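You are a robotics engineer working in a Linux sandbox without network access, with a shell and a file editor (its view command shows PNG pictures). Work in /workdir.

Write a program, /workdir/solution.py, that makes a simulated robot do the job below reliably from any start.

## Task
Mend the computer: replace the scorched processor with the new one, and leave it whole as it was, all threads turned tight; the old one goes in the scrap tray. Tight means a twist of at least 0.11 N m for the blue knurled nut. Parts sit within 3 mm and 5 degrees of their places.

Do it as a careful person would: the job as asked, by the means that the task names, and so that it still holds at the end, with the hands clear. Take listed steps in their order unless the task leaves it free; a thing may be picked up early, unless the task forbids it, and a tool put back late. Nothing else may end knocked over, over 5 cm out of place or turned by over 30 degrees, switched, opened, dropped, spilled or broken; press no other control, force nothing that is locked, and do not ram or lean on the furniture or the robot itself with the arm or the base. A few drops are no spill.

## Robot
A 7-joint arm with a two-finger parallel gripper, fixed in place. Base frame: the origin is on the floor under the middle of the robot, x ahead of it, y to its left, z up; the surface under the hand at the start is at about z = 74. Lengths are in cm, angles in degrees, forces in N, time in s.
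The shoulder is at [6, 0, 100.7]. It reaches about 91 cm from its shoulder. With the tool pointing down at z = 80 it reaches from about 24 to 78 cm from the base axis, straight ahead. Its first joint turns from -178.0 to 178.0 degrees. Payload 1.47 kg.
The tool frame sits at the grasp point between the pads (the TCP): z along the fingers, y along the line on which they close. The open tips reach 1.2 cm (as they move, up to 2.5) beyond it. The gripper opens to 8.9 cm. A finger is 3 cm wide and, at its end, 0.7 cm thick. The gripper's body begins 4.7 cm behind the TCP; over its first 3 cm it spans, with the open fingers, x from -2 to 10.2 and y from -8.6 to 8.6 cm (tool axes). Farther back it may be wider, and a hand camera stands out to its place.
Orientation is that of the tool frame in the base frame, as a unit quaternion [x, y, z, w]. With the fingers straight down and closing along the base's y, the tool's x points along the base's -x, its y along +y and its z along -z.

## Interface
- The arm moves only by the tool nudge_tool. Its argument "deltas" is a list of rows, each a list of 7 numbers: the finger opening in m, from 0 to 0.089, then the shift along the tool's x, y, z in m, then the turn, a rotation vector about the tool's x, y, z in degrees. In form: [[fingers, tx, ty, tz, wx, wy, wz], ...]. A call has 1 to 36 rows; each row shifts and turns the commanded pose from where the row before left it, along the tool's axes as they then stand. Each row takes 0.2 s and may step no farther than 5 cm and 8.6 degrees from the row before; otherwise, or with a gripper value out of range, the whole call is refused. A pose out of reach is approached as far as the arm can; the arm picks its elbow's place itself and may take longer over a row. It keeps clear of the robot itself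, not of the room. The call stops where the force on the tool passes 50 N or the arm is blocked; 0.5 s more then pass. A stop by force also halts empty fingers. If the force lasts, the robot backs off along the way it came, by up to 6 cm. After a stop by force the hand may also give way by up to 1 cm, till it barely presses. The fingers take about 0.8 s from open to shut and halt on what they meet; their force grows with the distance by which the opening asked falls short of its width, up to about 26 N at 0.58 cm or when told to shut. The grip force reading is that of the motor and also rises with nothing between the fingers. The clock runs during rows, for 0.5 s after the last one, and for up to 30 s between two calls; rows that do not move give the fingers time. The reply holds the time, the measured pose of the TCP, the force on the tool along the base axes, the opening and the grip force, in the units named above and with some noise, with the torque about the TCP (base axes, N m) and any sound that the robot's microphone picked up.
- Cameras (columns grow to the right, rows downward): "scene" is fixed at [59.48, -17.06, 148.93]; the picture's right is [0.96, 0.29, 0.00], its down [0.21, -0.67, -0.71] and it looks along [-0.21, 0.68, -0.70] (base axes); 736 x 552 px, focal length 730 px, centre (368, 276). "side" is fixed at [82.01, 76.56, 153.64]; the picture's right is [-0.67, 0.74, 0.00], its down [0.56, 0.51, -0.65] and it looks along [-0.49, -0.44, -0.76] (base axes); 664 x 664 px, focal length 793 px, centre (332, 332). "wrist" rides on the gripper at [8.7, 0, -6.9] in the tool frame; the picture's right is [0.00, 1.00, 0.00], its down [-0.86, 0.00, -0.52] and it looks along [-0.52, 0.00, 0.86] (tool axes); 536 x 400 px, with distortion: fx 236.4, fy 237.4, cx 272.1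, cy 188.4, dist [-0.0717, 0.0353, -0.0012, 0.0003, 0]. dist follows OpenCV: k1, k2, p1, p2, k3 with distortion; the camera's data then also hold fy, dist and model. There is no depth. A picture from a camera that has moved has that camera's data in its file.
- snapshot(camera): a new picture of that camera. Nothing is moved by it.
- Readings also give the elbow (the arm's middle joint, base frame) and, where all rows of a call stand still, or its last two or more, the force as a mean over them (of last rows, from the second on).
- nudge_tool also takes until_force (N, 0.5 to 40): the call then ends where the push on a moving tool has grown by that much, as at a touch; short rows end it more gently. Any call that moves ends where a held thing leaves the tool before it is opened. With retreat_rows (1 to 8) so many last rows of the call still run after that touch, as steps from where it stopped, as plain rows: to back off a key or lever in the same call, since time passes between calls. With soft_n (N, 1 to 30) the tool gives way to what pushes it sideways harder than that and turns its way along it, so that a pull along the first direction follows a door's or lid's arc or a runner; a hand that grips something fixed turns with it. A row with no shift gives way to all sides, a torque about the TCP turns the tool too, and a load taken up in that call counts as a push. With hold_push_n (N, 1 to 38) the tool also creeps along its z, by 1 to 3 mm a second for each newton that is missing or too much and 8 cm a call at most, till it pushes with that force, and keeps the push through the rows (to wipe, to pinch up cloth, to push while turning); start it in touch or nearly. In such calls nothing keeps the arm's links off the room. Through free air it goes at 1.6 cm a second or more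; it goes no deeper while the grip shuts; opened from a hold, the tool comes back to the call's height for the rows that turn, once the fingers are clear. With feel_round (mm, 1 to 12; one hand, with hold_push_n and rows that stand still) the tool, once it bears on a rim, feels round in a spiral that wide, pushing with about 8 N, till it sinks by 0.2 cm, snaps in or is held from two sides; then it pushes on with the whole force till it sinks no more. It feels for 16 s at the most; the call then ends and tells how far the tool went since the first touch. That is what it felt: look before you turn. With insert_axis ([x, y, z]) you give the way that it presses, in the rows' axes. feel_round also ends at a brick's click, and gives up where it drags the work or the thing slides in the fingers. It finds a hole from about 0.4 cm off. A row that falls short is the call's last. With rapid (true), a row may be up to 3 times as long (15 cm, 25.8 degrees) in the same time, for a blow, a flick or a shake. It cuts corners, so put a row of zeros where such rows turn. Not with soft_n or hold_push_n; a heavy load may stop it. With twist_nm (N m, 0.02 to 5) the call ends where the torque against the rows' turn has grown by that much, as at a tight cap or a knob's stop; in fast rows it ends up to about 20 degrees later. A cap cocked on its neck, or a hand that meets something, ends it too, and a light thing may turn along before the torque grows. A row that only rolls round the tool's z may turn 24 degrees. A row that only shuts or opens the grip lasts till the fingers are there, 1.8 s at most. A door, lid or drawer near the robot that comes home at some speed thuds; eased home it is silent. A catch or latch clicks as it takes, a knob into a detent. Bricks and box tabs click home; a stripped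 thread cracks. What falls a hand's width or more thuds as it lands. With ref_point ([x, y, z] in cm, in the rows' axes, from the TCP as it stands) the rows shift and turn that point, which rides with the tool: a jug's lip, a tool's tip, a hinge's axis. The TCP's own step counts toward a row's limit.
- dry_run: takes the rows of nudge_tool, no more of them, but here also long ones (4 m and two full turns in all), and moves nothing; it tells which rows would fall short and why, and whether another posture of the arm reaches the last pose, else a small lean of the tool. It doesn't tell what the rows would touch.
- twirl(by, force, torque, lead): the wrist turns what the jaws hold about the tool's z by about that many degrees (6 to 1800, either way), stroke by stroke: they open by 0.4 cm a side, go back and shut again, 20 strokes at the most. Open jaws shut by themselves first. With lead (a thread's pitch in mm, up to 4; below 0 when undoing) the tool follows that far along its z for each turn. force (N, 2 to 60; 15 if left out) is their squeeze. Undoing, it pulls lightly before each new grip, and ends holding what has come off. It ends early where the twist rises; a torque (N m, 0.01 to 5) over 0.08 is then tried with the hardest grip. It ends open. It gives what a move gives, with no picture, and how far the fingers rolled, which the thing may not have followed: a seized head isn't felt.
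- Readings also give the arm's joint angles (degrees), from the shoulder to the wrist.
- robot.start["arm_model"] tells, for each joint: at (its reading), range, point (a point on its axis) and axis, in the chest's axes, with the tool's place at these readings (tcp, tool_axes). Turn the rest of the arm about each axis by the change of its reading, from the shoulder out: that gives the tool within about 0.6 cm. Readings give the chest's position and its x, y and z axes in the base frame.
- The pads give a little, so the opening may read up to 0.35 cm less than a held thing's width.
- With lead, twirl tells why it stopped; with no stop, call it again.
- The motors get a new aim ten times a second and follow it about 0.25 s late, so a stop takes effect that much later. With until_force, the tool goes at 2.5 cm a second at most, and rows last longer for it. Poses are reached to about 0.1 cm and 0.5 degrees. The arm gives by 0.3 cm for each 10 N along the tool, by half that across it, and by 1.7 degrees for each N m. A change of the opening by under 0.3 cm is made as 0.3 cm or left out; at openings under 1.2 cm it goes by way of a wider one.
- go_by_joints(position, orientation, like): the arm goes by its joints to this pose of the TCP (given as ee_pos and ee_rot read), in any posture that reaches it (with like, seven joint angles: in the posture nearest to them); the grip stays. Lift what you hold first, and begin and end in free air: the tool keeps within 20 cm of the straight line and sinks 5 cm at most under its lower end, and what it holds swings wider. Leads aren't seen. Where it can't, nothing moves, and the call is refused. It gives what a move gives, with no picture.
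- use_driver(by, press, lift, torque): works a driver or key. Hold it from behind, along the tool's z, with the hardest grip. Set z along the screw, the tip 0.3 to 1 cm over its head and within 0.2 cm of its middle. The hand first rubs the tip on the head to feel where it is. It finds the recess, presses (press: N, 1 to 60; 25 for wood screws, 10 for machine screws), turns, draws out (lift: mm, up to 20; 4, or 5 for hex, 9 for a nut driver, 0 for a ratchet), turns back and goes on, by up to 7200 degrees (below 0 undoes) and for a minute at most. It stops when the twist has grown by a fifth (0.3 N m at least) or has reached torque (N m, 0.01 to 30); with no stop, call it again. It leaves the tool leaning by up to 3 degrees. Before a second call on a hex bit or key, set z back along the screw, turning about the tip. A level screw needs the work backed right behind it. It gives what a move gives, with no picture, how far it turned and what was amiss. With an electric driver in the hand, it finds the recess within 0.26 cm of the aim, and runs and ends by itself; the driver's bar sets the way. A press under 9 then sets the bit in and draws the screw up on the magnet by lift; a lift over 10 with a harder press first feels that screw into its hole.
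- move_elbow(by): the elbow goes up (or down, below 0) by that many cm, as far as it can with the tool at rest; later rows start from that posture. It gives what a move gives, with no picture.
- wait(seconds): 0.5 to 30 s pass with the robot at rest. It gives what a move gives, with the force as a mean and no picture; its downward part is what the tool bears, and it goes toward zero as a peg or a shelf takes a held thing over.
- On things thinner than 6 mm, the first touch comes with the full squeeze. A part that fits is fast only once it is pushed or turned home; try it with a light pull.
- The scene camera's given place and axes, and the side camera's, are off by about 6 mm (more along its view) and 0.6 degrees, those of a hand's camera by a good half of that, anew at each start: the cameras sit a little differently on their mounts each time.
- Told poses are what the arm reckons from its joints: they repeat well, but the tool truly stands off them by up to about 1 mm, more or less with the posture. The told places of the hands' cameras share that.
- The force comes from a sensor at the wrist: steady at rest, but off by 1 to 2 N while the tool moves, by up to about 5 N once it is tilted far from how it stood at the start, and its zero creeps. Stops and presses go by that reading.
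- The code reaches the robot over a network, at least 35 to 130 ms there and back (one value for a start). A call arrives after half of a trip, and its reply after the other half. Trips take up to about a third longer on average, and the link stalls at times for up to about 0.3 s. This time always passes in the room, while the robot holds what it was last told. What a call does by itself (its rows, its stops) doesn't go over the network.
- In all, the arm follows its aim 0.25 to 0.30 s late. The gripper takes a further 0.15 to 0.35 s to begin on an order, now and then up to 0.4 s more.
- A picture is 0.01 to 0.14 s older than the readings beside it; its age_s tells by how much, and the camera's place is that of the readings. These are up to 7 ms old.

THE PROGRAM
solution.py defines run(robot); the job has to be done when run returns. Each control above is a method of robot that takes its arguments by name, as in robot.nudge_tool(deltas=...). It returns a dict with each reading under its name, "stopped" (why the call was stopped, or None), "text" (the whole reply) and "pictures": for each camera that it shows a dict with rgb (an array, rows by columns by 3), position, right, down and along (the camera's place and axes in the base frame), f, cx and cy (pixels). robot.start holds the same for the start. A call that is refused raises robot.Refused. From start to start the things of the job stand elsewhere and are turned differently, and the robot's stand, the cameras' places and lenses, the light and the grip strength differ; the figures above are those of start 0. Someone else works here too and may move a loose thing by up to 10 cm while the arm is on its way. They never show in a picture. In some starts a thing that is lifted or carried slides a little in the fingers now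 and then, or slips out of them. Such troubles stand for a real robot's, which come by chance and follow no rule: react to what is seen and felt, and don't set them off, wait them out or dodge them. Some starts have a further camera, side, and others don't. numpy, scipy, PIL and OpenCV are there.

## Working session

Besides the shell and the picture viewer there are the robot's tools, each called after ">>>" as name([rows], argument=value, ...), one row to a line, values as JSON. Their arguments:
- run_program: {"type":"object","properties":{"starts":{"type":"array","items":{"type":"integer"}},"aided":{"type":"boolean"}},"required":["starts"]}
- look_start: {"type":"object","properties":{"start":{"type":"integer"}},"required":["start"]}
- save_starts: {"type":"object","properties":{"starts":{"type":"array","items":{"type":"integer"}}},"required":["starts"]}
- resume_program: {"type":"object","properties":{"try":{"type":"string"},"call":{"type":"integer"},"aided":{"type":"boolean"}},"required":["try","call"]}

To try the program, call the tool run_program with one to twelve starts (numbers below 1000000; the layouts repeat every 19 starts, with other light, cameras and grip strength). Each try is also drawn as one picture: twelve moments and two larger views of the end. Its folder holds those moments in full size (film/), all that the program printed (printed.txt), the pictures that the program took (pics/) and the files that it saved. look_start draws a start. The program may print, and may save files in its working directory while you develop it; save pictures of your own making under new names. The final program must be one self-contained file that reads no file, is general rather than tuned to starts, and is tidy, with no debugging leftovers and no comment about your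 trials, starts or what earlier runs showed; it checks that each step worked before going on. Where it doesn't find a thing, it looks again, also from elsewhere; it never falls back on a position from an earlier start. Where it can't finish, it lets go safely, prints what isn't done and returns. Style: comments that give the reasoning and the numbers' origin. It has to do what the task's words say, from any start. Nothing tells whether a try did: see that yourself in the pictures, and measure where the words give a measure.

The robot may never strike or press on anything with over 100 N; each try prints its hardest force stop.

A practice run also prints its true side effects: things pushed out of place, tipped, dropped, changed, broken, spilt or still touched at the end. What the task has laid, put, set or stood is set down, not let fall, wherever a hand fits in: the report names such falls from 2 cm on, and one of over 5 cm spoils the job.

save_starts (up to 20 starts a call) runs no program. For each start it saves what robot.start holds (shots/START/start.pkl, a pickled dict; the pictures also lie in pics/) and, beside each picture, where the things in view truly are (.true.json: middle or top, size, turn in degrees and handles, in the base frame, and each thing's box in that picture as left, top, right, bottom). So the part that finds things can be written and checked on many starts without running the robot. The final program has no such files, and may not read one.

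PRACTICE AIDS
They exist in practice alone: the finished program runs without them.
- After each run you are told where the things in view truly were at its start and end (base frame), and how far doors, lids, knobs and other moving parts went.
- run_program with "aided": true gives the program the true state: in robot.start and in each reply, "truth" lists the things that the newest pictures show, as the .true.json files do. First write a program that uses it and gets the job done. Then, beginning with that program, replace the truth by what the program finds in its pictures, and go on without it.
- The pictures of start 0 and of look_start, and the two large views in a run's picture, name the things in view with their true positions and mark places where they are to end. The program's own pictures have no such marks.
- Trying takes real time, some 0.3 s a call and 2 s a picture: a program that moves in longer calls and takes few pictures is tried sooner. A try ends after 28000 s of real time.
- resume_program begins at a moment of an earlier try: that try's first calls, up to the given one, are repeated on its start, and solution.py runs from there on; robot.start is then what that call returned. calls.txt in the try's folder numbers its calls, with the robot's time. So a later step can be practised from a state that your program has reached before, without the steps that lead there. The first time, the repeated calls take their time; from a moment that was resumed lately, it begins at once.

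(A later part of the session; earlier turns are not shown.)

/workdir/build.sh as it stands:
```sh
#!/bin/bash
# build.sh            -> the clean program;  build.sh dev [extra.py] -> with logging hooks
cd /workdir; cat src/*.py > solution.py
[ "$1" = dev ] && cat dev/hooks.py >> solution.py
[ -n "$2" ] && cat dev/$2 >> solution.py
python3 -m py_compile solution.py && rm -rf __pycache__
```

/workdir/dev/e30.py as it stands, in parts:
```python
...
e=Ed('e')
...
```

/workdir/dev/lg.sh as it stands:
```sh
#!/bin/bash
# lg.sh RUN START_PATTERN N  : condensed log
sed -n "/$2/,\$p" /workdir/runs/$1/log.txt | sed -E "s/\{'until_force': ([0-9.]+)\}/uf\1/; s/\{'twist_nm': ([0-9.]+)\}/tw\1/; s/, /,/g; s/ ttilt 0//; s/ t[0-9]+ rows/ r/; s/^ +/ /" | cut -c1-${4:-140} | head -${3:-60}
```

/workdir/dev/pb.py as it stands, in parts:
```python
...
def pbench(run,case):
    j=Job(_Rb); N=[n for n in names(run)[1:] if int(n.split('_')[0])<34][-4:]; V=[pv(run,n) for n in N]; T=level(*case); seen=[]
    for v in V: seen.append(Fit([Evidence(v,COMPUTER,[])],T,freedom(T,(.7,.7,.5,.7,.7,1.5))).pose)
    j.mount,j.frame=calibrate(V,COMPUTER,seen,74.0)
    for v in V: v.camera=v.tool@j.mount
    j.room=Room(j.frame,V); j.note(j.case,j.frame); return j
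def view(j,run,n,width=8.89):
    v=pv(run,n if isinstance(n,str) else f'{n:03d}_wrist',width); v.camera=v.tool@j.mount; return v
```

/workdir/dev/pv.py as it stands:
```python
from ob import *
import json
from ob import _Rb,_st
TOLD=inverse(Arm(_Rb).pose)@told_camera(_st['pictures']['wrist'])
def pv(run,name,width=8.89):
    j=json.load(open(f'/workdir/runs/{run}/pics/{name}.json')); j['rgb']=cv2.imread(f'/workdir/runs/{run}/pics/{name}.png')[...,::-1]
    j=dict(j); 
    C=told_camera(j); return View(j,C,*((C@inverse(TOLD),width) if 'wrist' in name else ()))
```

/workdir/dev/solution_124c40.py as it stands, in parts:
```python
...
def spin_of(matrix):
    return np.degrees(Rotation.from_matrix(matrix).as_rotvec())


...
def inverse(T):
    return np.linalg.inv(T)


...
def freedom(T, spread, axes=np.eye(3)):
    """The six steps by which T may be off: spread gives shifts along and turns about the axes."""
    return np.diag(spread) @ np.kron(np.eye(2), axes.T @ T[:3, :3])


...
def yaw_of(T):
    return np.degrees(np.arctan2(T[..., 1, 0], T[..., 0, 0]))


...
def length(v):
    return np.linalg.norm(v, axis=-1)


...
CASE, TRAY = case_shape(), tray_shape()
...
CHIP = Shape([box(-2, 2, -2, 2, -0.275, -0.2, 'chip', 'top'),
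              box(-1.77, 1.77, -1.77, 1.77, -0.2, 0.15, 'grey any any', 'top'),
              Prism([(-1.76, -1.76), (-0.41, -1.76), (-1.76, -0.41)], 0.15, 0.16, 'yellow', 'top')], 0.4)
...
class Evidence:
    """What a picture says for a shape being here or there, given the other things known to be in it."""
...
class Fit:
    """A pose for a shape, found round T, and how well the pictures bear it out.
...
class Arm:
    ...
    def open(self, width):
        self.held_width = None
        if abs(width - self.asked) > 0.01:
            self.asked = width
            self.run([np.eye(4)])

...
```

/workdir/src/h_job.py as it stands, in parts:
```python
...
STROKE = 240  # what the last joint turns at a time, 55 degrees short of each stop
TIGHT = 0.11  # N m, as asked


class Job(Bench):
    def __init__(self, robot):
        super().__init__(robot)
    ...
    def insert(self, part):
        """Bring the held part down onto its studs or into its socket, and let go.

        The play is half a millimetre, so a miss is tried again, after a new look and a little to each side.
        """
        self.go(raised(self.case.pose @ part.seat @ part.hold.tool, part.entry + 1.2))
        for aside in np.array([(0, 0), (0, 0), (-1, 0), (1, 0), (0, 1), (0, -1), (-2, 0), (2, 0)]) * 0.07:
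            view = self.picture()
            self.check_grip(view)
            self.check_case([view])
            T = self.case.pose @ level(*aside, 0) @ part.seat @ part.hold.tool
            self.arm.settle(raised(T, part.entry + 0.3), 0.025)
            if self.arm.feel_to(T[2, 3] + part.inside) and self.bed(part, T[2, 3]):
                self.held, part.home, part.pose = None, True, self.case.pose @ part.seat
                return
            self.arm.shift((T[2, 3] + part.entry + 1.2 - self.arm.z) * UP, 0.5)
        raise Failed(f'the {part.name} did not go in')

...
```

```bash
cd /workdir && dev/lg.sh 036_start232 "^!!" 45 170; head -3 runs/035_start228/calls.txt | cut -c1-300; ls runs/035_start228/pics | wc -l
```

```text
!! Failed in set_down: a part slipped out of the fingers #267 p[37.8,28.8,82.4]
free_hand  #267 t501
 #269 r 3 uf10 p[37.85,28.74,90.02] F[-0.1,0.0,0.3] T-0.01 w3.23 g0.0 j7 -101.0 
overview  #269 t504
 GBJ #271 dt 1.2 [28.0,-20.0,13.0,118.0,4.0,82.0,-4.0] -> [41.0,-19.0,2.0,118.0,1.0,81.0,-1.0] [-0.02,-0.04,-0.02] None
 J 35 [41.0,1.0,3.0,107.0,0.0,72.0,-1.0] [41.0,34.0,102.0]
 fit[35] case c0.51 o0.79 s0.95 moved [-0.01,-0.03,0.0] [0.0,0.0,0.0] err [-0.01,0.0] yaw 0.3
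 fit[35] tray c0.99 o0.57 s0.51 moved [0.07,0.0,0.0] [0.0,0.0,0.1] err [0.01,0.17] yaw -179.4
 fit[35] carrier c0.70 o0.71 s0.70 moved [0.06,-0.0,0.0] [0.0,0.0,0.2] err [-0.22,-0.08] yaw -89.6
 fit[35] nut c0.87 o0.62 s0.97 moved [0.08,0.1,0.0] [0.0,0.0,0.0] err [0.09,0.05,0.06] yaw 125.2
 fit[35] nut c0.94 o0.66 s1.00 moved [0.09,0.1,0.0] [0.0,0.0,0.1] err [0.07,0.07,0.06] yaw -2.7
 fit[35] fan c0.96 o0.58 s0.90 moved [0.08,-0.01,0.0] [0.0,0.0,-0.2] err [0.08,-0.07,0.01] yaw 0.4
 fit[35] block c0.70 o0.67 s0.84 moved [0.03,0.12,0.0] [0.0,0.0,1.0] err [0.17,0.1,0.01] yaw 1.5
find scorched processor #275 t514
 J 36 [37.0,-3.0,5.0,132.0,0.0,51.0,87.0] [38.0,29.0,90.0]
 J 37 [38.0,-3.0,4.0,132.0,0.0,51.0,-3.0] [38.0,29.0,90.0]
 J 38 [39.0,-3.0,3.0,132.0,0.0,51.0,-94.0] [38.0,29.0,90.0]
 hunt[38] old c0.80 o0.75 s0.81 at [38.5,29.1,75.9] tilt 1 err [-0.03,0.06,0.0] yaw 0.4 1.5s
 hunt[38] old c0.48 o0.74 s0.81 at [38.5,29.1,75.9] tilt 1 err [-0.03,0.06,-0.01] yaw -179.9 1.5s
 hunt[38] old c0.48 o0.73 s0.78 at [38.5,29.1,75.9] tilt 1 err [-0.03,0.06,-0.01] yaw 90.2 1.5s
 hunt[38] old c0.80 o0.74 s0.82 at [38.5,29.1,75.9] tilt 1 err [-0.03,0.06,-0.0] yaw 0.2 2.5s
 hunt[38] old c0.80 o0.74 s0.81 at [38.5,29.1,75.9] tilt 1 err [-0.03,0.06,0.01] yaw 0.4 2.5s
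 hunt[38] old c0.48 o0.74 s0.82 at [38.5,29.1,75.9] tilt 2 err [-0.04,0.06,-0.02] yaw -180.0 2.5s
 J 39 [39.0,2.0,3.0,133.0,-0.0,45.0,-93.0] [38.0,29.0,86.0]
 J 40 [47.0,7.0,-5.0,135.0,1.0,38.0,-4.0] [38.0,29.0,82.0]
 J 41 [47.0,2.0,-5.0,133.0,0.0,44.0,87.0] [38.0,29.0,86.0]
 exam[41] scorched processor c0.79 o0.71 s0.88 scores [2.73,2.34,2.33,2.28,0.12,0.12,0.12,0.12] moved [-0.01,0.01,0.02] [-1.4,-0.4,0.2] z 75.92 tilt 0 err [-0.03,0.07,0.0
 fit[41] chip c0.36 o0.70 s0.80 moved [-0.02,-0.13,0.0] [0.0,0.0,-0.7] err [-0.14,-0.02,-0.02] yaw -0.6
 any_hold tilt 0 -> w4.0 rest tilt 0 z 0.28 lean up 2 down 2 tip [-0.0,-0.33,-0.23] 0.3s
pick scorched processor #293 t545
 J 42 [43.0,7.0,-1.0,134.0,0.0,41.0,-2.0] [38.0,29.0,82.0]
 fit[42] old c0.81 o0.66 s0.91 moved [-0.0,-0.02,0.0] [0.0,0.0,0.4] err [-0.05,0.06,-0.02] yaw 0.8
 settle 6 calls left [-0.0,-0.01,0.01] [0.2,-0.1,-0.2] target [38.28,28.89,82.54]
 #304 r 18 uf2.5 p[38.34,28.93,77.98] F[-0.2,-0.1,0.3] T0.0 w5.0 g0.0 j7 -2.7 
 J 43 [46.0,13.0,-4.0,135.0,2.0,34.0,-3.0] [38.0,29.0,78.0]
 fit[43] old c0.60 o0.69 s0.72 moved [0.01,-0.01,0.05] [-0.7,0.1,0.2] err [0.06,-0.03,0.03] yaw -0.2
 #308 r 1 uf10 p[38.32,28.96,78.44] F[-0.2,0.1,-0.4] T0.0 w3.99 g27.3 j7 -2.8 
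set_down scorched processor #308 t568
 #309 r 23 uf6 p[60.07,19.98,78.21] F[-0.1,0.2,-0.1] T0.0 w3.99 g27.0 j7 -26.5 
 J 44 [28.0,35.0,-8.0,100.0,5.0,47.0,-26.0] [60.0,20.0,78.0]
 fit[44] old c0.67 o0.67 s0.81 moved [0.0,-0.01,-0.01] [-0.0,-0.0,0.1] err [0.08,-0.04,0.04] yaw -0.1
 fit[44] tray c0.81 o0.38 s0.31 moved [0.04,0.13,0.0] [0.0,0.0,0.2] err [-0.01,0.05] yaw -179.3
 #313 r 23 uf2.5 p[60.21,20.08,76.92] F[-0.4,0.0,0.5] T0.0 w3.99 g27.4 j7 -26.4 @ 17: touch; the commanded pose now lies on the row's line,as far along as the tool got
 #314 r 8 uf2.5 p[60.2,20.04,76.92] F[-0.2,0.2,0.7] T0.01 w3.99 g27.1 j7 -26.5 @ 4: touch; the commanded pose now lies on the row's line,as far along as the tool got
overview  #316 t590
1 0.1 s snapshot
2 13.0 s nudge_tool
3 13.8 s go_by_joints
198
```

```bash
cd /workdir && cat dev/pb.py | head -40; cat dev/t35.py | head -30; ls runs/035_start228/pics | grep png | sed -n 36,70p | tr '\n' ' '; ls runs/035_start228/pics/*.json | head -1 | xargs cat | head -c 900
```

```text
# offline bench from a clean run's pictures
from pv import *
import os,re
from ob import _Rb
def names(run,cam='wrist'): return sorted((f[:-4] for f in os.listdir(f'/workdir/runs/{run}/pics') if f.endswith(cam+'.png')),key=lambda f:int(f.split('_')[0]))
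def pbench(run,case):
    j=Job(_Rb); N=[n for n in names(run)[1:] if int(n.split('_')[0])<34][-4:]; V=[pv(run,n) for n in N]; T=level(*case); seen=[]
    for v in V: seen.append(Fit([Evidence(v,COMPUTER,[])],T,freedom(T,(.7,.7,.5,.7,.7,1.5))).pose)
    j.mount,j.frame=calibrate(V,COMPUTER,seen,74.0)
    for v in V: v.camera=v.tool@j.mount
    j.room=Room(j.frame,V); j.note(j.case,j.frame); return j
def view(j,run,n,width=8.89):
    v=pv(run,n if isinstance(n,str) else f'{n:03d}_wrist',width); v.camera=v.tool@j.mount; return v
from pb import *
run='035_start224'; j=pbench(run,(44.2,44.2,74,-45))
for p in (j.new,j.block,j.fan,*j.nuts): j.note(p,j.frame@p.seat)
ims=[]
for nut,ns in ((j.nuts[0],(767,770,774)),(j.nuts[1],(777,780,783))):
    V=[view(j,run,n) for n in ns]; j.check_case(V); E=j.evidence(nut,V); T=nut.pose
    f=j.examine(nut,T,V); off=inverse(j.case.pose@nut.seat)@f.pose; print(desc(f),off[:3,3],tilt_of(off))
    for v in V:
        k=4; im=cv2.resize(np.uint8(np.clip(v.image*1.3,0,255)),None,fx=k,fy=k,interpolation=cv2.INTER_CUBIC)
        px,_=v.trace(NUT,T,v.edges(NUT,T,E[0].others))
        for p in px.reshape(-1,2): cv2.circle(im,tuple(((p+.5)*k-.5).round().astype(int).tolist()),1,(255,255,0),-1)
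        c=(v.project(T[None,:3,3])[0]*k).astype(int); ims.append(im[c[1]-130:c[1]+130,c[0]-120:c[0]+120])
cv2.imwrite('../v/a224.png',np.hstack(ims)[...,::-1])
296_wrist.png 301_wrist.png 307_wrist.png 312_wrist.png 319_wrist.png 325_wrist.png 330_wrist.png 338_wrist.png 342_wrist.png 355_wrist.png 368_wrist.png 377_wrist.png 383_wrist.png 390_wrist.png 397_wrist.png 409_wrist.png 424_wrist.png 432_wrist.png 440_wrist.png 444_wrist.png 449_wrist.png 454_wrist.png 461_wrist.png 476_wrist.png 493_wrist.png 496_wrist.png 499_wrist.png 502_wrist.png 506_wrist.png 517_wrist.png 521_wrist.png 539_wrist.png 542_wrist.png 545_wrist.png 548_wrist.png {"position": [-44.03, 48.8, 164.16], "right": [-0.1778, -0.9841, 0.0], "down": [-0.6379, 0.1153, -0.7614], "along": [0.7493, -0.1354, -0.6483], "f": 758.3, "cx": 368.0, "cy": 276.0, "age_s": 0.025}
```

```bash
cd /workdir/dev && cat > t36.py <<'E'
from pb import *
run='035_start228'; j=pbench(run,(40.7,40.7,74,-45))
ims=[]
for n in (296,301,307,312,319,325,330,338,342,355,368,377,383,390,397,409,424):
    v=view(j,run,n,4.0)
    print(n,np.round(v.tool[:3,3],2),end=' ')
    if 76<v.tool[2,3]<82 and length(v.tool[:2,3]-(40.7,40.7))<2:
        T=v.tool@inverse(j.new.usual[0]); j.new.pose=T; j.new.lost=False
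        f=Fit([Evidence(v,CHIP,[(CASE,j.case.pose)])],T,freedom(T,(.15,.05,.15,2,2,1)))
        g=Fit([Evidence(v,CASE,[(CHIP,f.pose)])],j.case.pose,freedom(j.case.pose,(.2,.2,0,0,0,1)))
        d=inverse(T)@f.pose; e=inverse(j.case.pose)@g.pose
        print('chip',np.round(d[:3,3],2),np.round(spin_of(d[:3,:3]),1),round(f.share,2),'case',np.round(e[:2,3],2),round(yaw_of(e),1),end='')
        if len(ims)<4: ims.append(cv2.resize(np.uint8(np.clip(v.image*1.2,0,255))[130:330,170:370],None,fx=2,fy=2,interpolation=cv2.INTER_CUBIC))
    print()
cv2.imwrite('../v/a228.png',np.hstack(ims)[...,::-1])
E
python3 t36.py
```

```text
296 [ 40.91  40.54 102.05] 
301 [40.91 40.58 83.85] 
307 [40.84 40.7  79.41] chip [ 0.06 -0.03 -0.  ] [ 0.9 -2.7 -0.2] 0.74 case [0.03 0.05] -0.1
312 [61.81 29.9  78.6 ] 
319 [61.9  29.96 81.9 ] 
325 [ 40.91  40.54 102.08] 
330 [29.76 56.97 83.17] 
338 [29.78 57.12 78.65] 
342 [41.   40.64 80.98] chip [-0.03 -0.04 -0.08] [-0.  -2.2  1. ] 0.85 case [0.04 0.04] -0.1
355 [41.02 40.52 80.79] chip [-0.02 -0.03 -0.07] [-1.1 -2.3  0.4] 0.76 case [0.05 0.05] -0.1
368 [40.93 40.53 80.83] chip [-0.02 -0.05 -0.08] [-0.  -2.2  0.9] 0.85 case [0.02 0.03] -0.1
377 [40.96 40.57 80.81] chip [-0.03 -0.04 -0.07] [-0.2 -2.   0.6] 0.82 case [0.03 0.02] -0.1
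383 [40.98 40.52 80.78] chip [-0.04 -0.04 -0.04] [-0.8 -2.2  0.6] 0.79 case [0.04 0.03] -0.1
390 [41.01 40.61 80.75] chip [-0.03 -0.04 -0.09] [ 0.1 -2.1  0.9] 0.87 case [0.05 0.04] -0.1
397 [40.96 40.45 80.81] chip [-0.04 -0.03 -0.05] [-1.1 -2.   0.6] 0.79 case [0.04 0.05] -0.1
409 [40.88 40.66 80.82] chip [-0.01 -0.04 -0.09] [-0.4 -2.2  0.4] 0.84 case [0.03 0.04] -0.1
424 [26.01 44.72 78.08] 
```

View /workdir/v/a228.png

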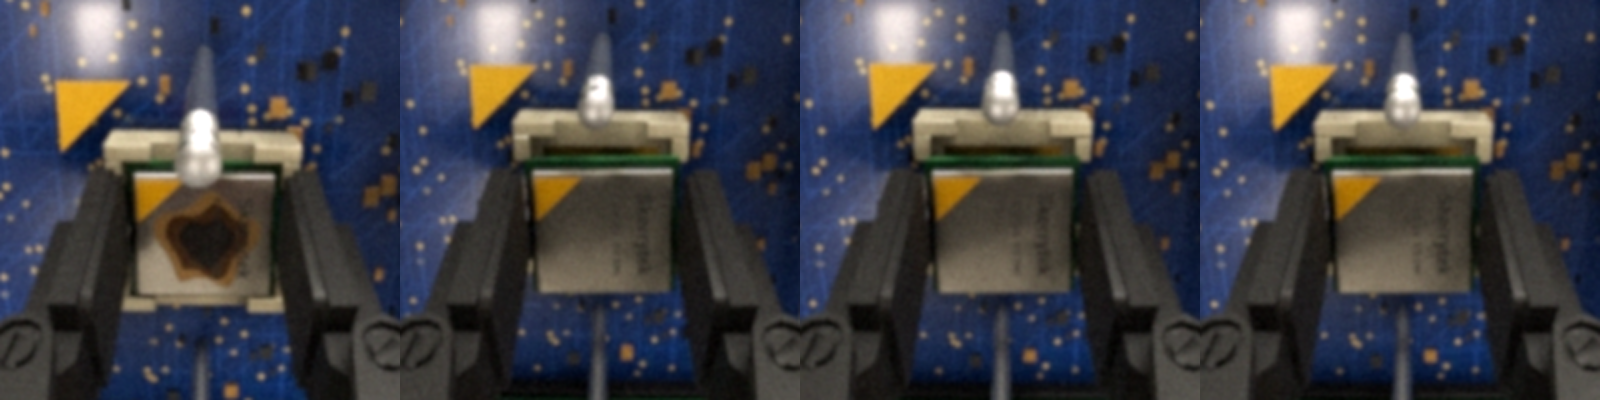

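```bash
cd /workdir && grep -h -A14 "^insert new" runs/0[23]*_start*/log.txt 2>/dev/null | grep -c "^insert new"; for f in runs/0[23]*_start*/log.txt; do python3 - "$f" <<'E'
import sys,re
L=open(sys.argv[1]).read().split('\n'); out=[]; cur=None
for l in L:
    m=re.match(r'(\w+) (.*) #\d+ t\d+',l)
    if m:
        if m.group(1)=='insert': cur=[m.group(2)[:5],0]; out.append(cur)
        else: cur=None
    elif cur and l.startswith('  settle'): cur[1]+=1
print(sys.argv[1].split('/')[1],' '.join(f'{a}:{b}' for a,b in out if b>1))
E
done | awk 'NF>1' | tail -40; ls runs/0[23]*_start*/log.txt | wc -l
```

```text
38
020_start14 new p:2 blue :2
022_start12 new p:3
022_start9 new p:2
023_start10 blue :3
028_start100 blue :2
029_start102 new p:2 blue :2
030_start16 blue :2
036_start228 new p:3 blue :2
46
```

```bash
cd /workdir && python3 - <<'E'
p='src/h_job.py'; s=open(p).read()
a='''        for aside in np.array([(0, 0), (0, 0), (-1, 0), (1, 0), (0, 1), (0, -1), (-2, 0), (2, 0)]) * 0.07:
'''
b='''        for aside in 0.07 * np.array(ASIDES):
'''
assert a in s; s=s.replace(a,b)
a='''TIGHT = 0.11  # N m, as asked
'''
b='''TIGHT = 0.11  # N m, as asked

# Where to try a part, in steps along the studs and across. Across, the fingers have centred it, so it errs less.
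ASIDES = (0, 0), (0, 0), (-1, 0), (1, 0), (0, 1), (0, -1), (-2, 0), (2, 0), (-1, -1), (1, 1), (-1, 1), (1, -1)
'''
assert a in s; s=s.replace(a,b)
open(p,'w').write(s)
E
./build.sh && cat dev/t21.py | head -40
```

```text
from ob import *
import ob,os
from multiprocessing import Pool
def hunt2(evidence, places, turns, spread, keep):
    rng = np.random.default_rng(0)
    tries = np.repeat(turns, max(1, N // len(turns)), 0)
    poses = np.concatenate([pose(at) @ step(rng.standard_normal((len(tries), 6)) * spread) @ tries for at in places])
    score = sum(np.concatenate([e.colour(some) for some in np.array_split(poses, 8)]) for e in evidence)/len(evidence)
    fits = []
    for _ in range(keep+(EXTRA if keep==8 else 0)):
        T = poses[np.argmax(score)]
        off = inverse(T) @ poses
        near=length(off[:, :3, 3]) < 2
        score[near]-=PEN
        score[near & (length(spin_of(off[:, :3, :3])) < 40)] = -np.inf
        fits.append(Fit(evidence, T, freedom(T, spread)))
    return sorted(fits, key=lambda fit: -fit.score)
VARS=[(1500,0.08,2)]
def one(run):
    global N,PEN,EXTRA
    S=shots(run); out=[]
    if len(S)<20 or 'lost' not in S[-1] or not S[-1]['truth']: return out
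    j=bench(S)
    for i in range(12,len(S)-2):
        if not(all(s['tag']=='find' and s['cam']=='wrist' and s['p'][2]>89.3 for s in S[i:i+3]) and np.ptp([s['p'] for s in S[i:i+3]],axis=0)[:2].max()<4 and S[i-1]['tag']=='overview'): continue
        ks=[k for k in S[i]['lost'] if k>=3]
        if not ks: continue
        k=ks[0]; state(j,S[i]); p=j.things[k]; V=[mk(s) for s in S[i:i+3]]
        tr=[t for s in S[i:i+3] for t in s['truth'] if t['name']==TN[k] and 'centre' in t]
        if k<5: tr=[t for t in tr if length(np.array(t['centre'])-j.things[7-k].pose[:3,3])>1]
        if not tr or length((np.array(tr[0]['centre'])-p.pose[:3,3])[:2])>14: continue
        if tr[0]['tilt']<3 and length((np.array(tr[0]['centre'])-p.pose[:3,3])[:2])<1.5: continue
        r=[]
        for N,PEN,EXTRA in VARS:
            f=j.search(p,V,p.pose[:3,3],14); r.append((round(float(length(f.pose[:3,3]-tr[0]['centre'])),1),round(float(f.score),2)))
        out.append((run,i,p.name,tr[0]['tilt'],r))
    return out
if __name__=='__main__':
    runs=[r for r in sorted(os.listdir('../runs')) if r>='017' and os.path.exists(f'../runs/{r}/shots.pkl')]
    R=sum(Pool(2).map(one,runs,1),[]); pickle.dump(R,open('t21.pkl','wb'))
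```

```bash
cd /workdir/dev && timeout 570 python3 t21.py 2>&1 | tail -5; python3 -c "
import pickle
R=pickle.load(open('t21.pkl','rb')); print(len(R),sum(r[4][0][0]<1 for r in R)); print([r for r in R if r[4][0][0]>=1])"; ls -la t21.pkl; cd ..; python3 dev/unused.py; awk 'length>120' solution.py; md5sum solution.py
```

```text
38 [37]
('022_start8', 48, 'cooling block', 14, [(7.0, 1.64)])
38 37
[('022_start8', 48, 'cooling block', 14, [(7.0, 1.64)])]
-rw-r--r-- 1 agent agent 1871 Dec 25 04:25 t21.pkl
unused ['_']
undefined []
tidied {'frame'}
tidied {'frame'}
d0afdbff8a620d7a5066251bdb6334a3  solution.py
```

>>> run_program(starts=[236,237,238,239,240,241,242,243,244,245,246,247])

```text
start 236: the program ran to its end; ended at 1284 s after 733 calls; force stops 0; side effects: none; picture: runs/037_start236/film.png
truly, at the start (base frame, cm): new processor middle [16.6, 63.5, 76.1], turned -62.0 degrees; finned cooling block middle [30.1, 44.2, 78.7], turned -45.0 degrees; processor fan middle [30.1, 44.2, 81.3], turned -45.0 degrees; blue knurled nut middle [26.8, 47.4, 83.0], turned -45.0 degrees; blue knurled nut middle [33.3, 40.9, 83.0], turned -45.0 degrees; scrap tray top [48.6, 35.2, 74.4], turned -68.0 degrees; open computer case middle [30.1, 44.2, 78.6], turned -45.0 degrees; scrap tray middle [48.6, 35.2, 75.2], turned -68.0 degrees; computer leaflet middle [52.9, 58.9, 87.3], turned -49.0 degrees; processor carrier middle [16.6, 63.5, 74.9], turned -62.0 degrees
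truly, at the end (base frame, cm): new processor middle [30.0, 44.1, 76.8], turned -44.0 degrees; finned cooling block middle [30.0, 44.2, 78.7], turned -45.0 degrees; processor fan middle [30.1, 44.1, 81.3], turned -45.0 degrees; blue knurled nut middle [26.8, 47.3, 83.0], turned -18.0 degrees; blue knurled nut middle [33.3, 40.9, 83.0], turned -11.0 degrees; scorched processor middle [48.6, 36.2, 74.7], turned -15.0 degrees; scrap tray top [48.6, 35.2, 74.4], turned -68.0 degrees; open computer case middle [30.0, 44.1, 78.6], turned -45.0 degrees; computer leaflet middle [52.9, 58.9, 87.3], turned -49.0 degrees; scrap tray middle [48.6, 35.2, 75.2], turned -68.0 degrees; processor carrier middle [16.6, 63.5, 74.9], turned -62.0 degrees
Done: the computer is mended; its nuts took 0.19 and 0.15 N m.

start 237: the program ran to its end; ended at 1203 s after 704 calls; force stops 0; side effects: none; picture: runs/037_start237/film.png
truly, at the start (base frame, cm): new processor middle [13.3, 62.4, 76.1], turned -51.0 degrees; finned cooling block middle [33.6, 47.7, 78.7], turned -45.0 degrees; processor fan middle [33.6, 47.7, 81.3], turned -45.0 degrees; blue knurled nut middle [30.3, 51.0, 83.0], turned -45.0 degrees; blue knurled nut middle [36.8, 44.5, 83.0], turned -45.0 degrees; scrap tray top [49.7, 32.5, 74.4], turned -32.0 degrees; processor carrier middle [13.3, 62.4, 74.9], turned -51.0 degrees; open computer case middle [33.6, 47.7, 78.6], turned -45.0 degrees
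truly, at the end (base frame, cm): new processor middle [33.6, 47.7, 76.8], turned -45.0 degrees; finned cooling block middle [33.5, 47.7, 78.7], turned -45.0 degrees; processor fan middle [33.6, 47.7, 81.3], turned -45.0 degrees; blue knurled nut middle [30.3, 50.9, 83.0], turned -150.0 degrees; blue knurled nut middle [36.8, 44.4, 83.0], turned -3.0 degrees; scorched processor middle [49.7, 32.5, 74.7], turned -105.0 degrees; scrap tray top [49.7, 32.5, 74.4], turned -32.0 degrees; open computer case middle [33.6, 47.7, 78.6], turned -45.0 degrees; scrap tray middle [49.7, 32.5, 75.2], turned -32.0 degrees; computer leaflet middle [55.0, 71.2, 87.3], turned -33.0 degrees; processor carrier middle [13.3, 62.4, 74.9], turned -51.0 degrees
Done: the computer is mended; its nuts took 0.18 and 0.18 N m.

start 238: the program ran to its end; ended at 1461 s after 903 calls; force stops 0; side effects: none; picture: runs/037_start238/film.png
truly, at the start (base frame, cm): new processor middle [40.0, 62.4, 76.1], turned -72.0 degrees; finned cooling block middle [51.3, 44.2, 78.7], turned -45.0 degrees; processor fan middle [51.3, 44.2, 81.3], turned -45.0 degrees; blue knurled nut middle [48.0, 47.4, 83.0], turned -45.0 degrees; blue knurled nut middle [54.5, 40.9, 83.0], turned -45.0 degrees; scrap tray top [60.8, 25.6, 74.4], turned -41.0 degrees
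truly, at the end (base frame, cm): new processor middle [51.3, 44.2, 76.8], turned -45.0 degrees; finned cooling block middle [51.3, 44.2, 78.7], turned -45.0 degrees; processor fan middle [51.2, 44.2, 81.3], turned -45.0 degrees; blue knurled nut middle [48.0, 47.4, 83.0], turned -136.0 degrees; blue knurled nut middle [54.5, 40.9, 83.0], turned -145.0 degrees; scorched processor middle [60.8, 25.8, 74.7], turned -105.0 degrees; scrap tray top [60.8, 25.6, 74.4], turned -41.0 degrees; open computer case middle [51.2, 44.2, 78.6], turned -45.0 degrees; computer leaflet middle [74.6, 60.9, 87.3], turned -34.0 degrees; scrap tray middle [60.8, 25.6, 75.2], turned -41.0 degrees; processor carrier middle [40.0, 62.4, 74.9], turned -72.0 degrees
Done: the computer is mended; its nuts took 0.18 and 0.21 N m.

start 239: the program ran to its end; ended at 1433 s after 806 calls; force stops 0; side effects: none; picture: runs/037_start239/film.png
truly, at the start (base frame, cm): new processor middle [39.0, 57.1, 76.1], turned -62.0 degrees; finned cooling block middle [47.7, 40.7, 78.7], turned -45.0 degrees; processor fan middle [47.7, 40.7, 81.3], turned -45.0 degrees; blue knurled nut middle [44.5, 43.9, 83.0], turned -45.0 degrees; blue knurled nut middle [51.0, 37.4, 83.0], turned -45.0 degrees; scrap tray top [61.1, 21.6, 74.4], turned -52.0 degrees; open computer case middle [47.7, 40.7, 78.6], turned -45.0 degrees; scrap tray middle [61.1, 21.6, 75.2], turned -52.0 degrees
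truly, at the end (base frame, cm): new processor middle [47.7, 40.7, 76.8], turned -45.0 degrees; finned cooling block middle [47.7, 40.7, 78.7], turned -45.0 degrees; processor fan middle [47.7, 40.7, 81.3], turned -45.0 degrees; blue knurled nut middle [44.4, 43.9, 83.0], turned -19.0 degrees; blue knurled nut middle [50.9, 37.4, 83.0], turned -131.0 degrees; scorched processor middle [61.1, 21.7, 74.7], turned -135.0 degrees; scrap tray top [61.1, 21.6, 74.4], turned -52.0 degrees; open computer case middle [47.7, 40.6, 78.6], turned -45.0 degrees; processor carrier middle [38.8, 57.2, 74.9], turned -64.0 degrees; computer leaflet middle [72.6, 54.3, 87.3], turned -40.0 degrees; scrap tray middle [61.1, 21.6, 75.2], turned -52.0 degrees
Mishap: a part slipped out of the fingers.
Done: the computer is mended; its nuts took 0.21 and 0.15 N m.

start 240: the program ran to its end; ended at 1199 s after 697 calls; force stops 0; side effects: none; picture: runs/037_start240/film.png
truly, at the start (base frame, cm): new processor middle [20.4, 54.1, 76.1], turned -24.0 degrees; finned cooling block middle [37.1, 37.1, 78.7], turned -45.0 degrees; processor fan middle [37.1, 37.1, 81.3], turned -45.0 degrees; blue knurled nut middle [33.9, 40.4, 83.0], turned -45.0 degrees; blue knurled nut middle [40.4, 33.9, 83.0], turned -45.0 degrees; scrap tray top [56.5, 21.0, 74.4], turned -40.0 degrees; open computer case middle [37.1, 37.1, 78.6], turned -45.0 degrees; processor carrier middle [20.4, 54.1, 74.9], turned -24.0 degrees; computer leaflet middle [62.2, 54.7, 87.3], turned -60.0 degrees
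truly, at the end (base frame, cm): new processor middle [37.1, 37.0, 76.8], turned -45.0 degrees; finned cooling block middle [37.1, 37.0, 78.7], turned -45.0 degrees; processor fan middle [37.1, 37.0, 81.3], turned -46.0 degrees; blue knurled nut middle [33.8, 40.3, 83.0], turned -13.0 degrees; blue knurled nut middle [40.3, 33.8, 83.0], turned -142.0 degrees; scorched processor middle [56.5, 21.1, 74.7], turned -105.0 degrees; scrap tray top [56.5, 21.0, 74.4], turned -40.0 degrees; open computer case middle [37.1, 37.0, 78.6], turned -45.0 degrees; computer leaflet middle [62.2, 54.7, 87.3], turned -60.0 degrees; processor carrier middle [20.4, 54.1, 74.9], turned -24.0 degrees; scrap tray middle [56.5, 21.0, 75.2], turned -40.0 degrees
Done: the computer is mended; its nuts took 0.15 and 0.22 N m.

start 241: the program ran to its end; ended at 1277 s after 713 calls; force stops 0; side effects: none; picture: runs/037_start241/film.png
truly, at the start (base frame, cm): new processor middle [28.2, 62.9, 76.1], turned -58.0 degrees; finned cooling block middle [44.2, 44.2, 78.7], turned -45.0 degrees; processor fan middle [44.2, 44.2, 81.3], turned -45.0 degrees; blue knurled nut middle [40.9, 47.4, 83.0], turned -45.0 degrees; blue knurled nut middle [47.4, 40.9, 83.0], turned -45.0 degrees; scrap tray top [69.2, 36.0, 74.4], turned -38.0 degrees
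truly, at the end (base frame, cm): new processor middle [44.2, 44.1, 76.8], turned -45.0 degrees; finned cooling block middle [44.2, 44.1, 78.7], turned -46.0 degrees; processor fan middle [44.2, 44.1, 81.3], turned -46.0 degrees; blue knurled nut middle [40.9, 47.4, 83.0], turned -15.0 degrees; blue knurled nut middle [47.4, 40.9, 83.0], turned -133.0 degrees; scorched processor middle [69.2, 36.2, 74.7], turned -105.0 degrees; scrap tray top [69.2, 36.0, 74.4], turned -38.0 degrees; open computer case middle [44.2, 44.1, 78.6], turned -45.0 degrees; computer leaflet middle [53.7, 68.1, 87.3], turned -44.0 degrees; processor carrier middle [28.2, 62.9, 74.9], turned -58.0 degrees; scrap tray middle [69.2, 36.0, 75.2], turned -38.0 degrees
Done: the computer is mended; its nuts took 0.21 and 0.18 N m.

start 242: the program ran to its end; ended at 1289 s after 762 calls; force stops 0; side effects: none; picture: runs/037_start242/film.png
truly, at the start (base frame, cm): new processor middle [19.7, 60.0, 76.1], turned -25.0 degrees; finned cooling block middle [37.1, 44.2, 78.7], turned -45.0 degrees; processor fan middle [37.1, 44.2, 81.3], turned -45.0 degrees; blue knurled nut middle [33.9, 47.4, 83.0], turned -45.0 degrees; blue knurled nut middle [40.4, 40.9, 83.0], turned -45.0 degrees; scrap tray top [48.5, 26.0, 74.4], turned -22.0 degrees; scrap tray middle [48.5, 26.0, 75.2], turned -22.0 degrees; open computer case middle [37.1, 44.2, 78.6], turned -45.0 degrees
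truly, at the end (base frame, cm): new processor middle [37.2, 44.2, 76.8], turned -45.0 degrees; finned cooling block middle [37.1, 44.2, 78.7], turned -45.0 degrees; processor fan middle [37.1, 44.2, 81.3], turned -45.0 degrees; blue knurled nut middle [33.9, 47.4, 83.0], turned -18.0 degrees; blue knurled nut middle [40.4, 40.9, 83.0], turned -134.0 degrees; scorched processor middle [47.5, 26.2, 74.7], turned -75.0 degrees; scrap tray top [48.5, 26.0, 74.4], turned -22.0 degrees; open computer case middle [37.1, 44.2, 78.6], turned -45.0 degrees; computer leaflet middle [58.7, 59.3, 87.3], turned -48.0 degrees; scrap tray middle [48.5, 26.0, 75.2], turned -22.0 degrees; processor carrier middle [19.7, 60.0, 74.9], turned -25.0 degrees
Mishap: a part slipped out of the fingers.
Done: the computer is mended; its nuts took 0.29 and 0.15 N m.

start 243: the program ran to its end; ended at 1302 s after 713 calls; force stops 0; side effects: none; picture: runs/037_start243/film.png
truly, at the start (base frame, cm): new processor middle [29.4, 59.2, 76.1], turned -65.0 degrees; finned cooling block middle [44.2, 44.2, 78.7], turned -45.0 degrees; processor fan middle [44.2, 44.2, 81.3], turned -45.0 degrees; blue knurled nut middle [40.9, 47.4, 83.0], turned -45.0 degrees; blue knurled nut middle [47.4, 40.9, 83.0], turned -45.0 degrees; scrap tray top [62.0, 32.4, 74.4], turned -47.0 degrees; processor carrier middle [29.4, 59.2, 74.9], turned -65.0 degrees
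truly, at the end (base frame, cm): new processor middle [44.2, 44.1, 76.8], turned -45.0 degrees; finned cooling block middle [44.2, 44.2, 78.7], turned -45.0 degrees; processor fan middle [44.2, 44.1, 81.3], turned -45.0 degrees; blue knurled nut middle [40.9, 47.4, 83.0], turned -14.0 degrees; blue knurled nut middle [47.4, 40.9, 83.0], turned -130.0 degrees; scorched processor middle [62.0, 32.4, 74.7], turned -105.0 degrees; scrap tray top [62.0, 32.4, 74.4], turned -47.0 degrees; open computer case middle [44.2, 44.1, 78.6], turned -45.0 degrees; scrap tray middle [62.0, 32.4, 75.2], turned -47.0 degrees; processor carrier middle [29.4, 59.2, 74.9], turned -65.0 degrees; computer leaflet middle [69.4, 63.6, 87.3], turned -62.0 degrees
Done: the computer is mended; its nuts took 0.19 and 0.16 N m.

start 244: the program ran to its end; ended at 1211 s after 707 calls; force stops 0; side effects: none; picture: runs/037_start244/film.png
truly, at the start (base frame, cm): new processor middle [44.3, 14.0, 76.1], turned -91.0 degrees; finned cooling block middle [47.5, -5.0, 78.7], turned -90.0 degrees; processor fan middle [47.5, -5.0, 81.3], turned -90.0 degrees; blue knurled nut middle [47.5, -0.4, 83.0], turned -90.0 degrees; blue knurled nut middle [47.5, -9.6, 83.0], turned -90.0 degrees; scrap tray top [52.2, -23.7, 74.4], turned -85.0 degrees; scrap tray middle [52.2, -23.7, 75.2], turned -85.0 degrees; open computer case middle [47.5, -5.0, 78.6], turned -90.0 degrees; computer leaflet middle [76.7, -7.9, 87.3], turned -100.0 degrees; processor carrier middle [44.3, 14.0, 74.9], turned -91.0 degrees
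truly, at the end (base frame, cm): new processor middle [47.4, -5.0, 76.8], turned -90.0 degrees; finned cooling block middle [47.5, -5.0, 78.7], turned -90.0 degrees; processor fan middle [47.4, -5.0, 81.3], turned -90.0 degrees; blue knurled nut middle [47.4, -0.4, 83.0], turned -65.0 degrees; blue knurled nut middle [47.4, -9.6, 83.0], turned -47.0 degrees; scorched processor middle [52.2, -23.7, 74.7], turned -150.0 degrees; scrap tray top [52.2, -23.7, 74.4], turned -85.0 degrees; open computer case middle [47.4, -5.0, 78.6], turned -90.0 degrees; scrap tray middle [52.2, -23.7, 75.2], turned -85.0 degrees; processor carrier middle [44.3, 14.0, 74.9], turned -91.0 degrees; computer leaflet middle [76.7, -7.9, 87.3], turned -100.0 degrees
Done: the computer is mended; its nuts took 0.19 and 0.18 N m.

start 245: the program ran to its end; ended at 1256 s after 723 calls; force stops 0; side effects: none; picture: runs/037_start245/film.png
truly, at the start (base frame, cm): new processor middle [25.2, 67.4, 76.1], turned -36.0 degrees; finned cooling block middle [40.7, 47.7, 78.7], turned -45.0 degrees; processor fan middle [40.7, 47.7, 81.3], turned -45.0 degrees; blue knurled nut middle [37.4, 51.0, 83.0], turned -45.0 degrees; blue knurled nut middle [43.9, 44.5, 83.0], turned -45.0 degrees; scrap tray top [55.3, 30.0, 74.4], turned -83.0 degrees; open computer case middle [40.7, 47.7, 78.6], turned -45.0 degrees; scrap tray middle [55.3, 30.0, 75.2], turned -83.0 degrees
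truly, at the end (base frame, cm): new processor middle [40.7, 47.7, 76.8], turned -45.0 degrees; finned cooling block middle [40.6, 47.7, 78.7], turned -45.0 degrees; processor fan middle [40.7, 47.6, 81.3], turned -46.0 degrees; blue knurled nut middle [37.4, 50.9, 83.0], turned -18.0 degrees; blue knurled nut middle [43.9, 44.4, 83.0], turned -127.0 degrees; scorched processor middle [55.3, 30.0, 74.7], turned -15.0 degrees; scrap tray top [55.3, 30.0, 74.4], turned -83.0 degrees; open computer case middle [40.7, 47.6, 78.6], turned -45.0 degrees; scrap tray middle [55.3, 30.0, 75.2], turned -83.0 degrees; processor carrier middle [25.2, 67.4, 74.9], turned -36.0 degrees; computer leaflet middle [67.0, 68.0, 87.3], turned -52.0 degrees
Done: the computer is mended; its nuts took 0.24 and 0.19 N m.

start 246: the program ran to its end; ended at 1301 s after 742 calls; force stops 0; side effects: none; picture: runs/037_start246/film.png
truly, at the start (base frame, cm): new processor middle [33.8, 61.8, 76.1], turned -65.0 degrees; finned cooling block middle [44.2, 44.2, 78.7], turned -45.0 degrees; processor fan middle [44.2, 44.2, 81.3], turned -45.0 degrees; blue knurled nut middle [40.9, 47.4, 83.0], turned -45.0 degrees; blue knurled nut middle [47.4, 40.9, 83.0], turned -45.0 degrees; scrap tray top [58.9, 30.7, 74.4], turned -42.0 degrees; scrap tray middle [58.9, 30.7, 75.2], turned -42.0 degrees
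truly, at the end (base frame, cm): new processor middle [44.2, 44.1, 76.8], turned -44.0 degrees; finned cooling block middle [44.2, 44.1, 78.7], turned -45.0 degrees; processor fan middle [44.1, 44.1, 81.3], turned -45.0 degrees; blue knurled nut middle [40.9, 47.3, 83.0], turned -28.0 degrees; blue knurled nut middle [47.4, 40.8, 83.0], turned -126.0 degrees; scorched processor middle [59.0, 30.8, 74.7], turned -104.0 degrees; scrap tray top [58.9, 30.7, 74.4], turned -42.0 degrees; open computer case middle [44.2, 44.1, 78.6], turned -45.0 degrees; scrap tray middle [58.9, 30.7, 75.2], turned -42.0 degrees; processor carrier middle [33.8, 61.8, 74.9], turned -65.0 degrees; computer leaflet middle [70.5, 55.9, 87.3], turned -38.0 degrees
Mishap: the blue nut is not where it was.
Done: the computer is mended; its nuts took 0.19 and 0.17 N m.

start 247: the program ran to its end; ended at 1244 s after 716 calls; force stops 0; side effects: none; picture: runs/037_start247/film.png
truly, at the start (base frame, cm): new processor middle [29.5, 57.1, 76.1], turned -33.0 degrees; finned cooling block middle [40.7, 40.7, 78.7], turned -45.0 degrees; processor fan middle [40.7, 40.7, 81.3], turned -45.0 degrees; blue knurled nut middle [37.4, 43.9, 83.0], turned -45.0 degrees; blue knurled nut middle [43.9, 37.4, 83.0], turned -45.0 degrees; scrap tray top [61.8, 30.0, 74.4], turned -45.0 degrees; open computer case middle [40.7, 40.7, 78.6], turned -45.0 degrees; processor carrier middle [29.5, 57.1, 74.9], turned -33.0 degrees; scrap tray middle [61.8, 30.0, 75.2], turned -45.0 degrees
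truly, at the end (base frame, cm): new processor middle [40.6, 40.7, 76.8], turned -45.0 degrees; finned cooling block middle [40.7, 40.6, 78.7], turned -45.0 degrees; processor fan middle [40.6, 40.7, 81.3], turned -46.0 degrees; blue knurled nut middle [37.4, 43.9, 83.0], turned -23.0 degrees; blue knurled nut middle [43.9, 37.4, 83.0], turned -136.0 degrees; scorched processor middle [61.8, 30.1, 74.7], turned -105.0 degrees; scrap tray top [61.8, 30.0, 74.4], turned -45.0 degrees; open computer case middle [40.6, 40.6, 78.6], turned -45.0 degrees; processor carrier middle [29.5, 57.1, 74.9], turned -33.0 degrees; computer leaflet middle [63.9, 58.1, 87.3], turned -31.0 degrees; scrap tray middle [61.8, 30.0, 75.2], turned -45.0 degrees
Done: the computer is mended; its nuts took 0.28 and 0.20 N m.
```

View /workdir/runs/037_start246/film.png

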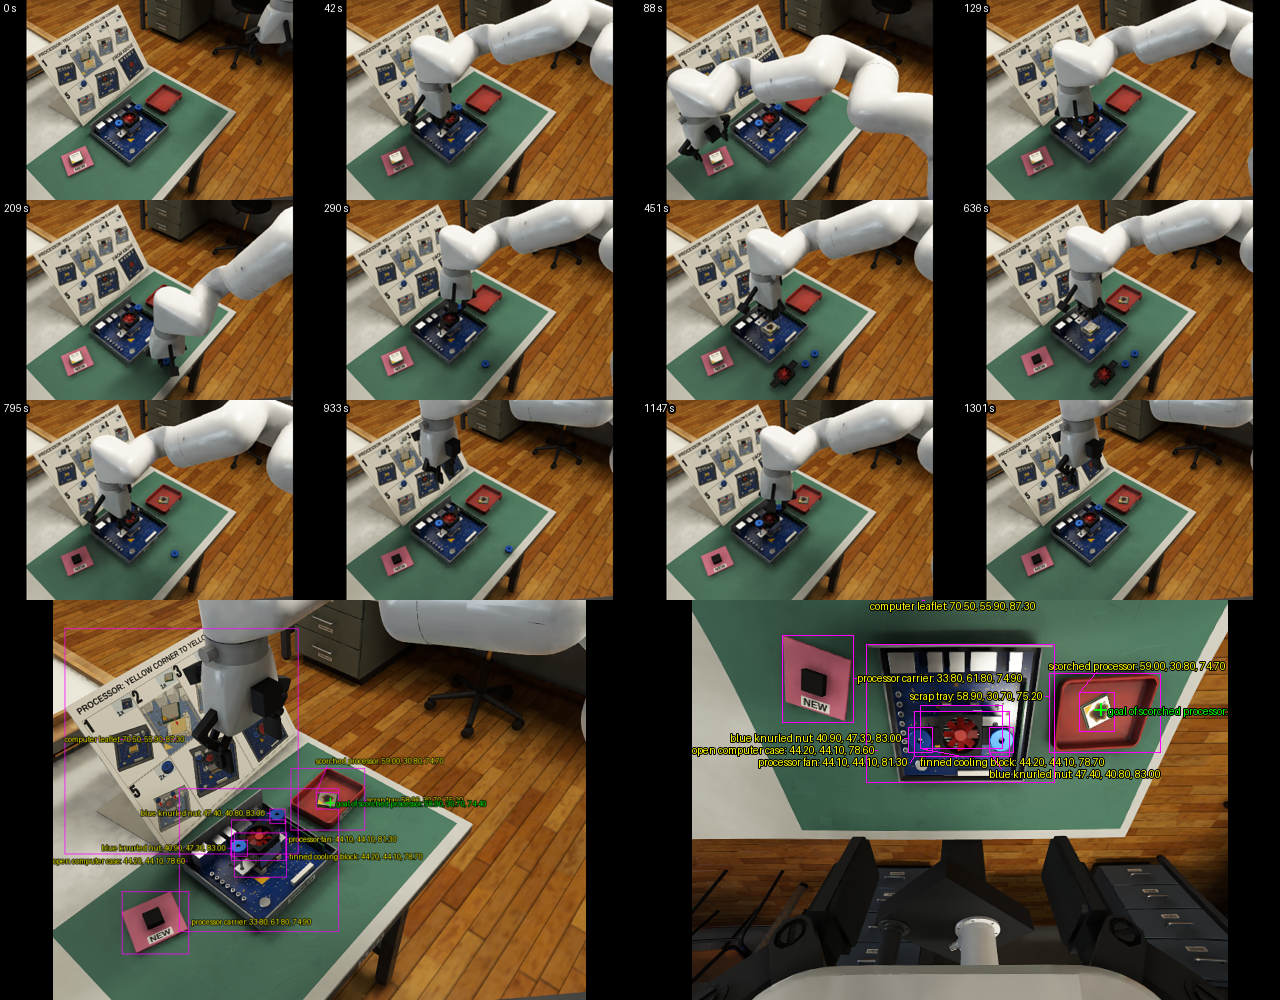

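```bash
cd /workdir && for s in 238 237 246; do echo $s; grep go_by_joints runs/037_start$s/calls.txt | awk '{printf "%s ",$1}'; tail -1 runs/037_start$s/calls.txt; done
```

```text
238
3 29 125 203 232 258 284 363 407 452 584 753 900 903 1461.0 s snapshot
237
3 29 124 197 223 250 276 306 345 384 483 574 701 704 1202.7 s snapshot
246
3 29 123 201 229 259 286 317 356 399 498 510 612 739 742 1301.4 s snapshot
```

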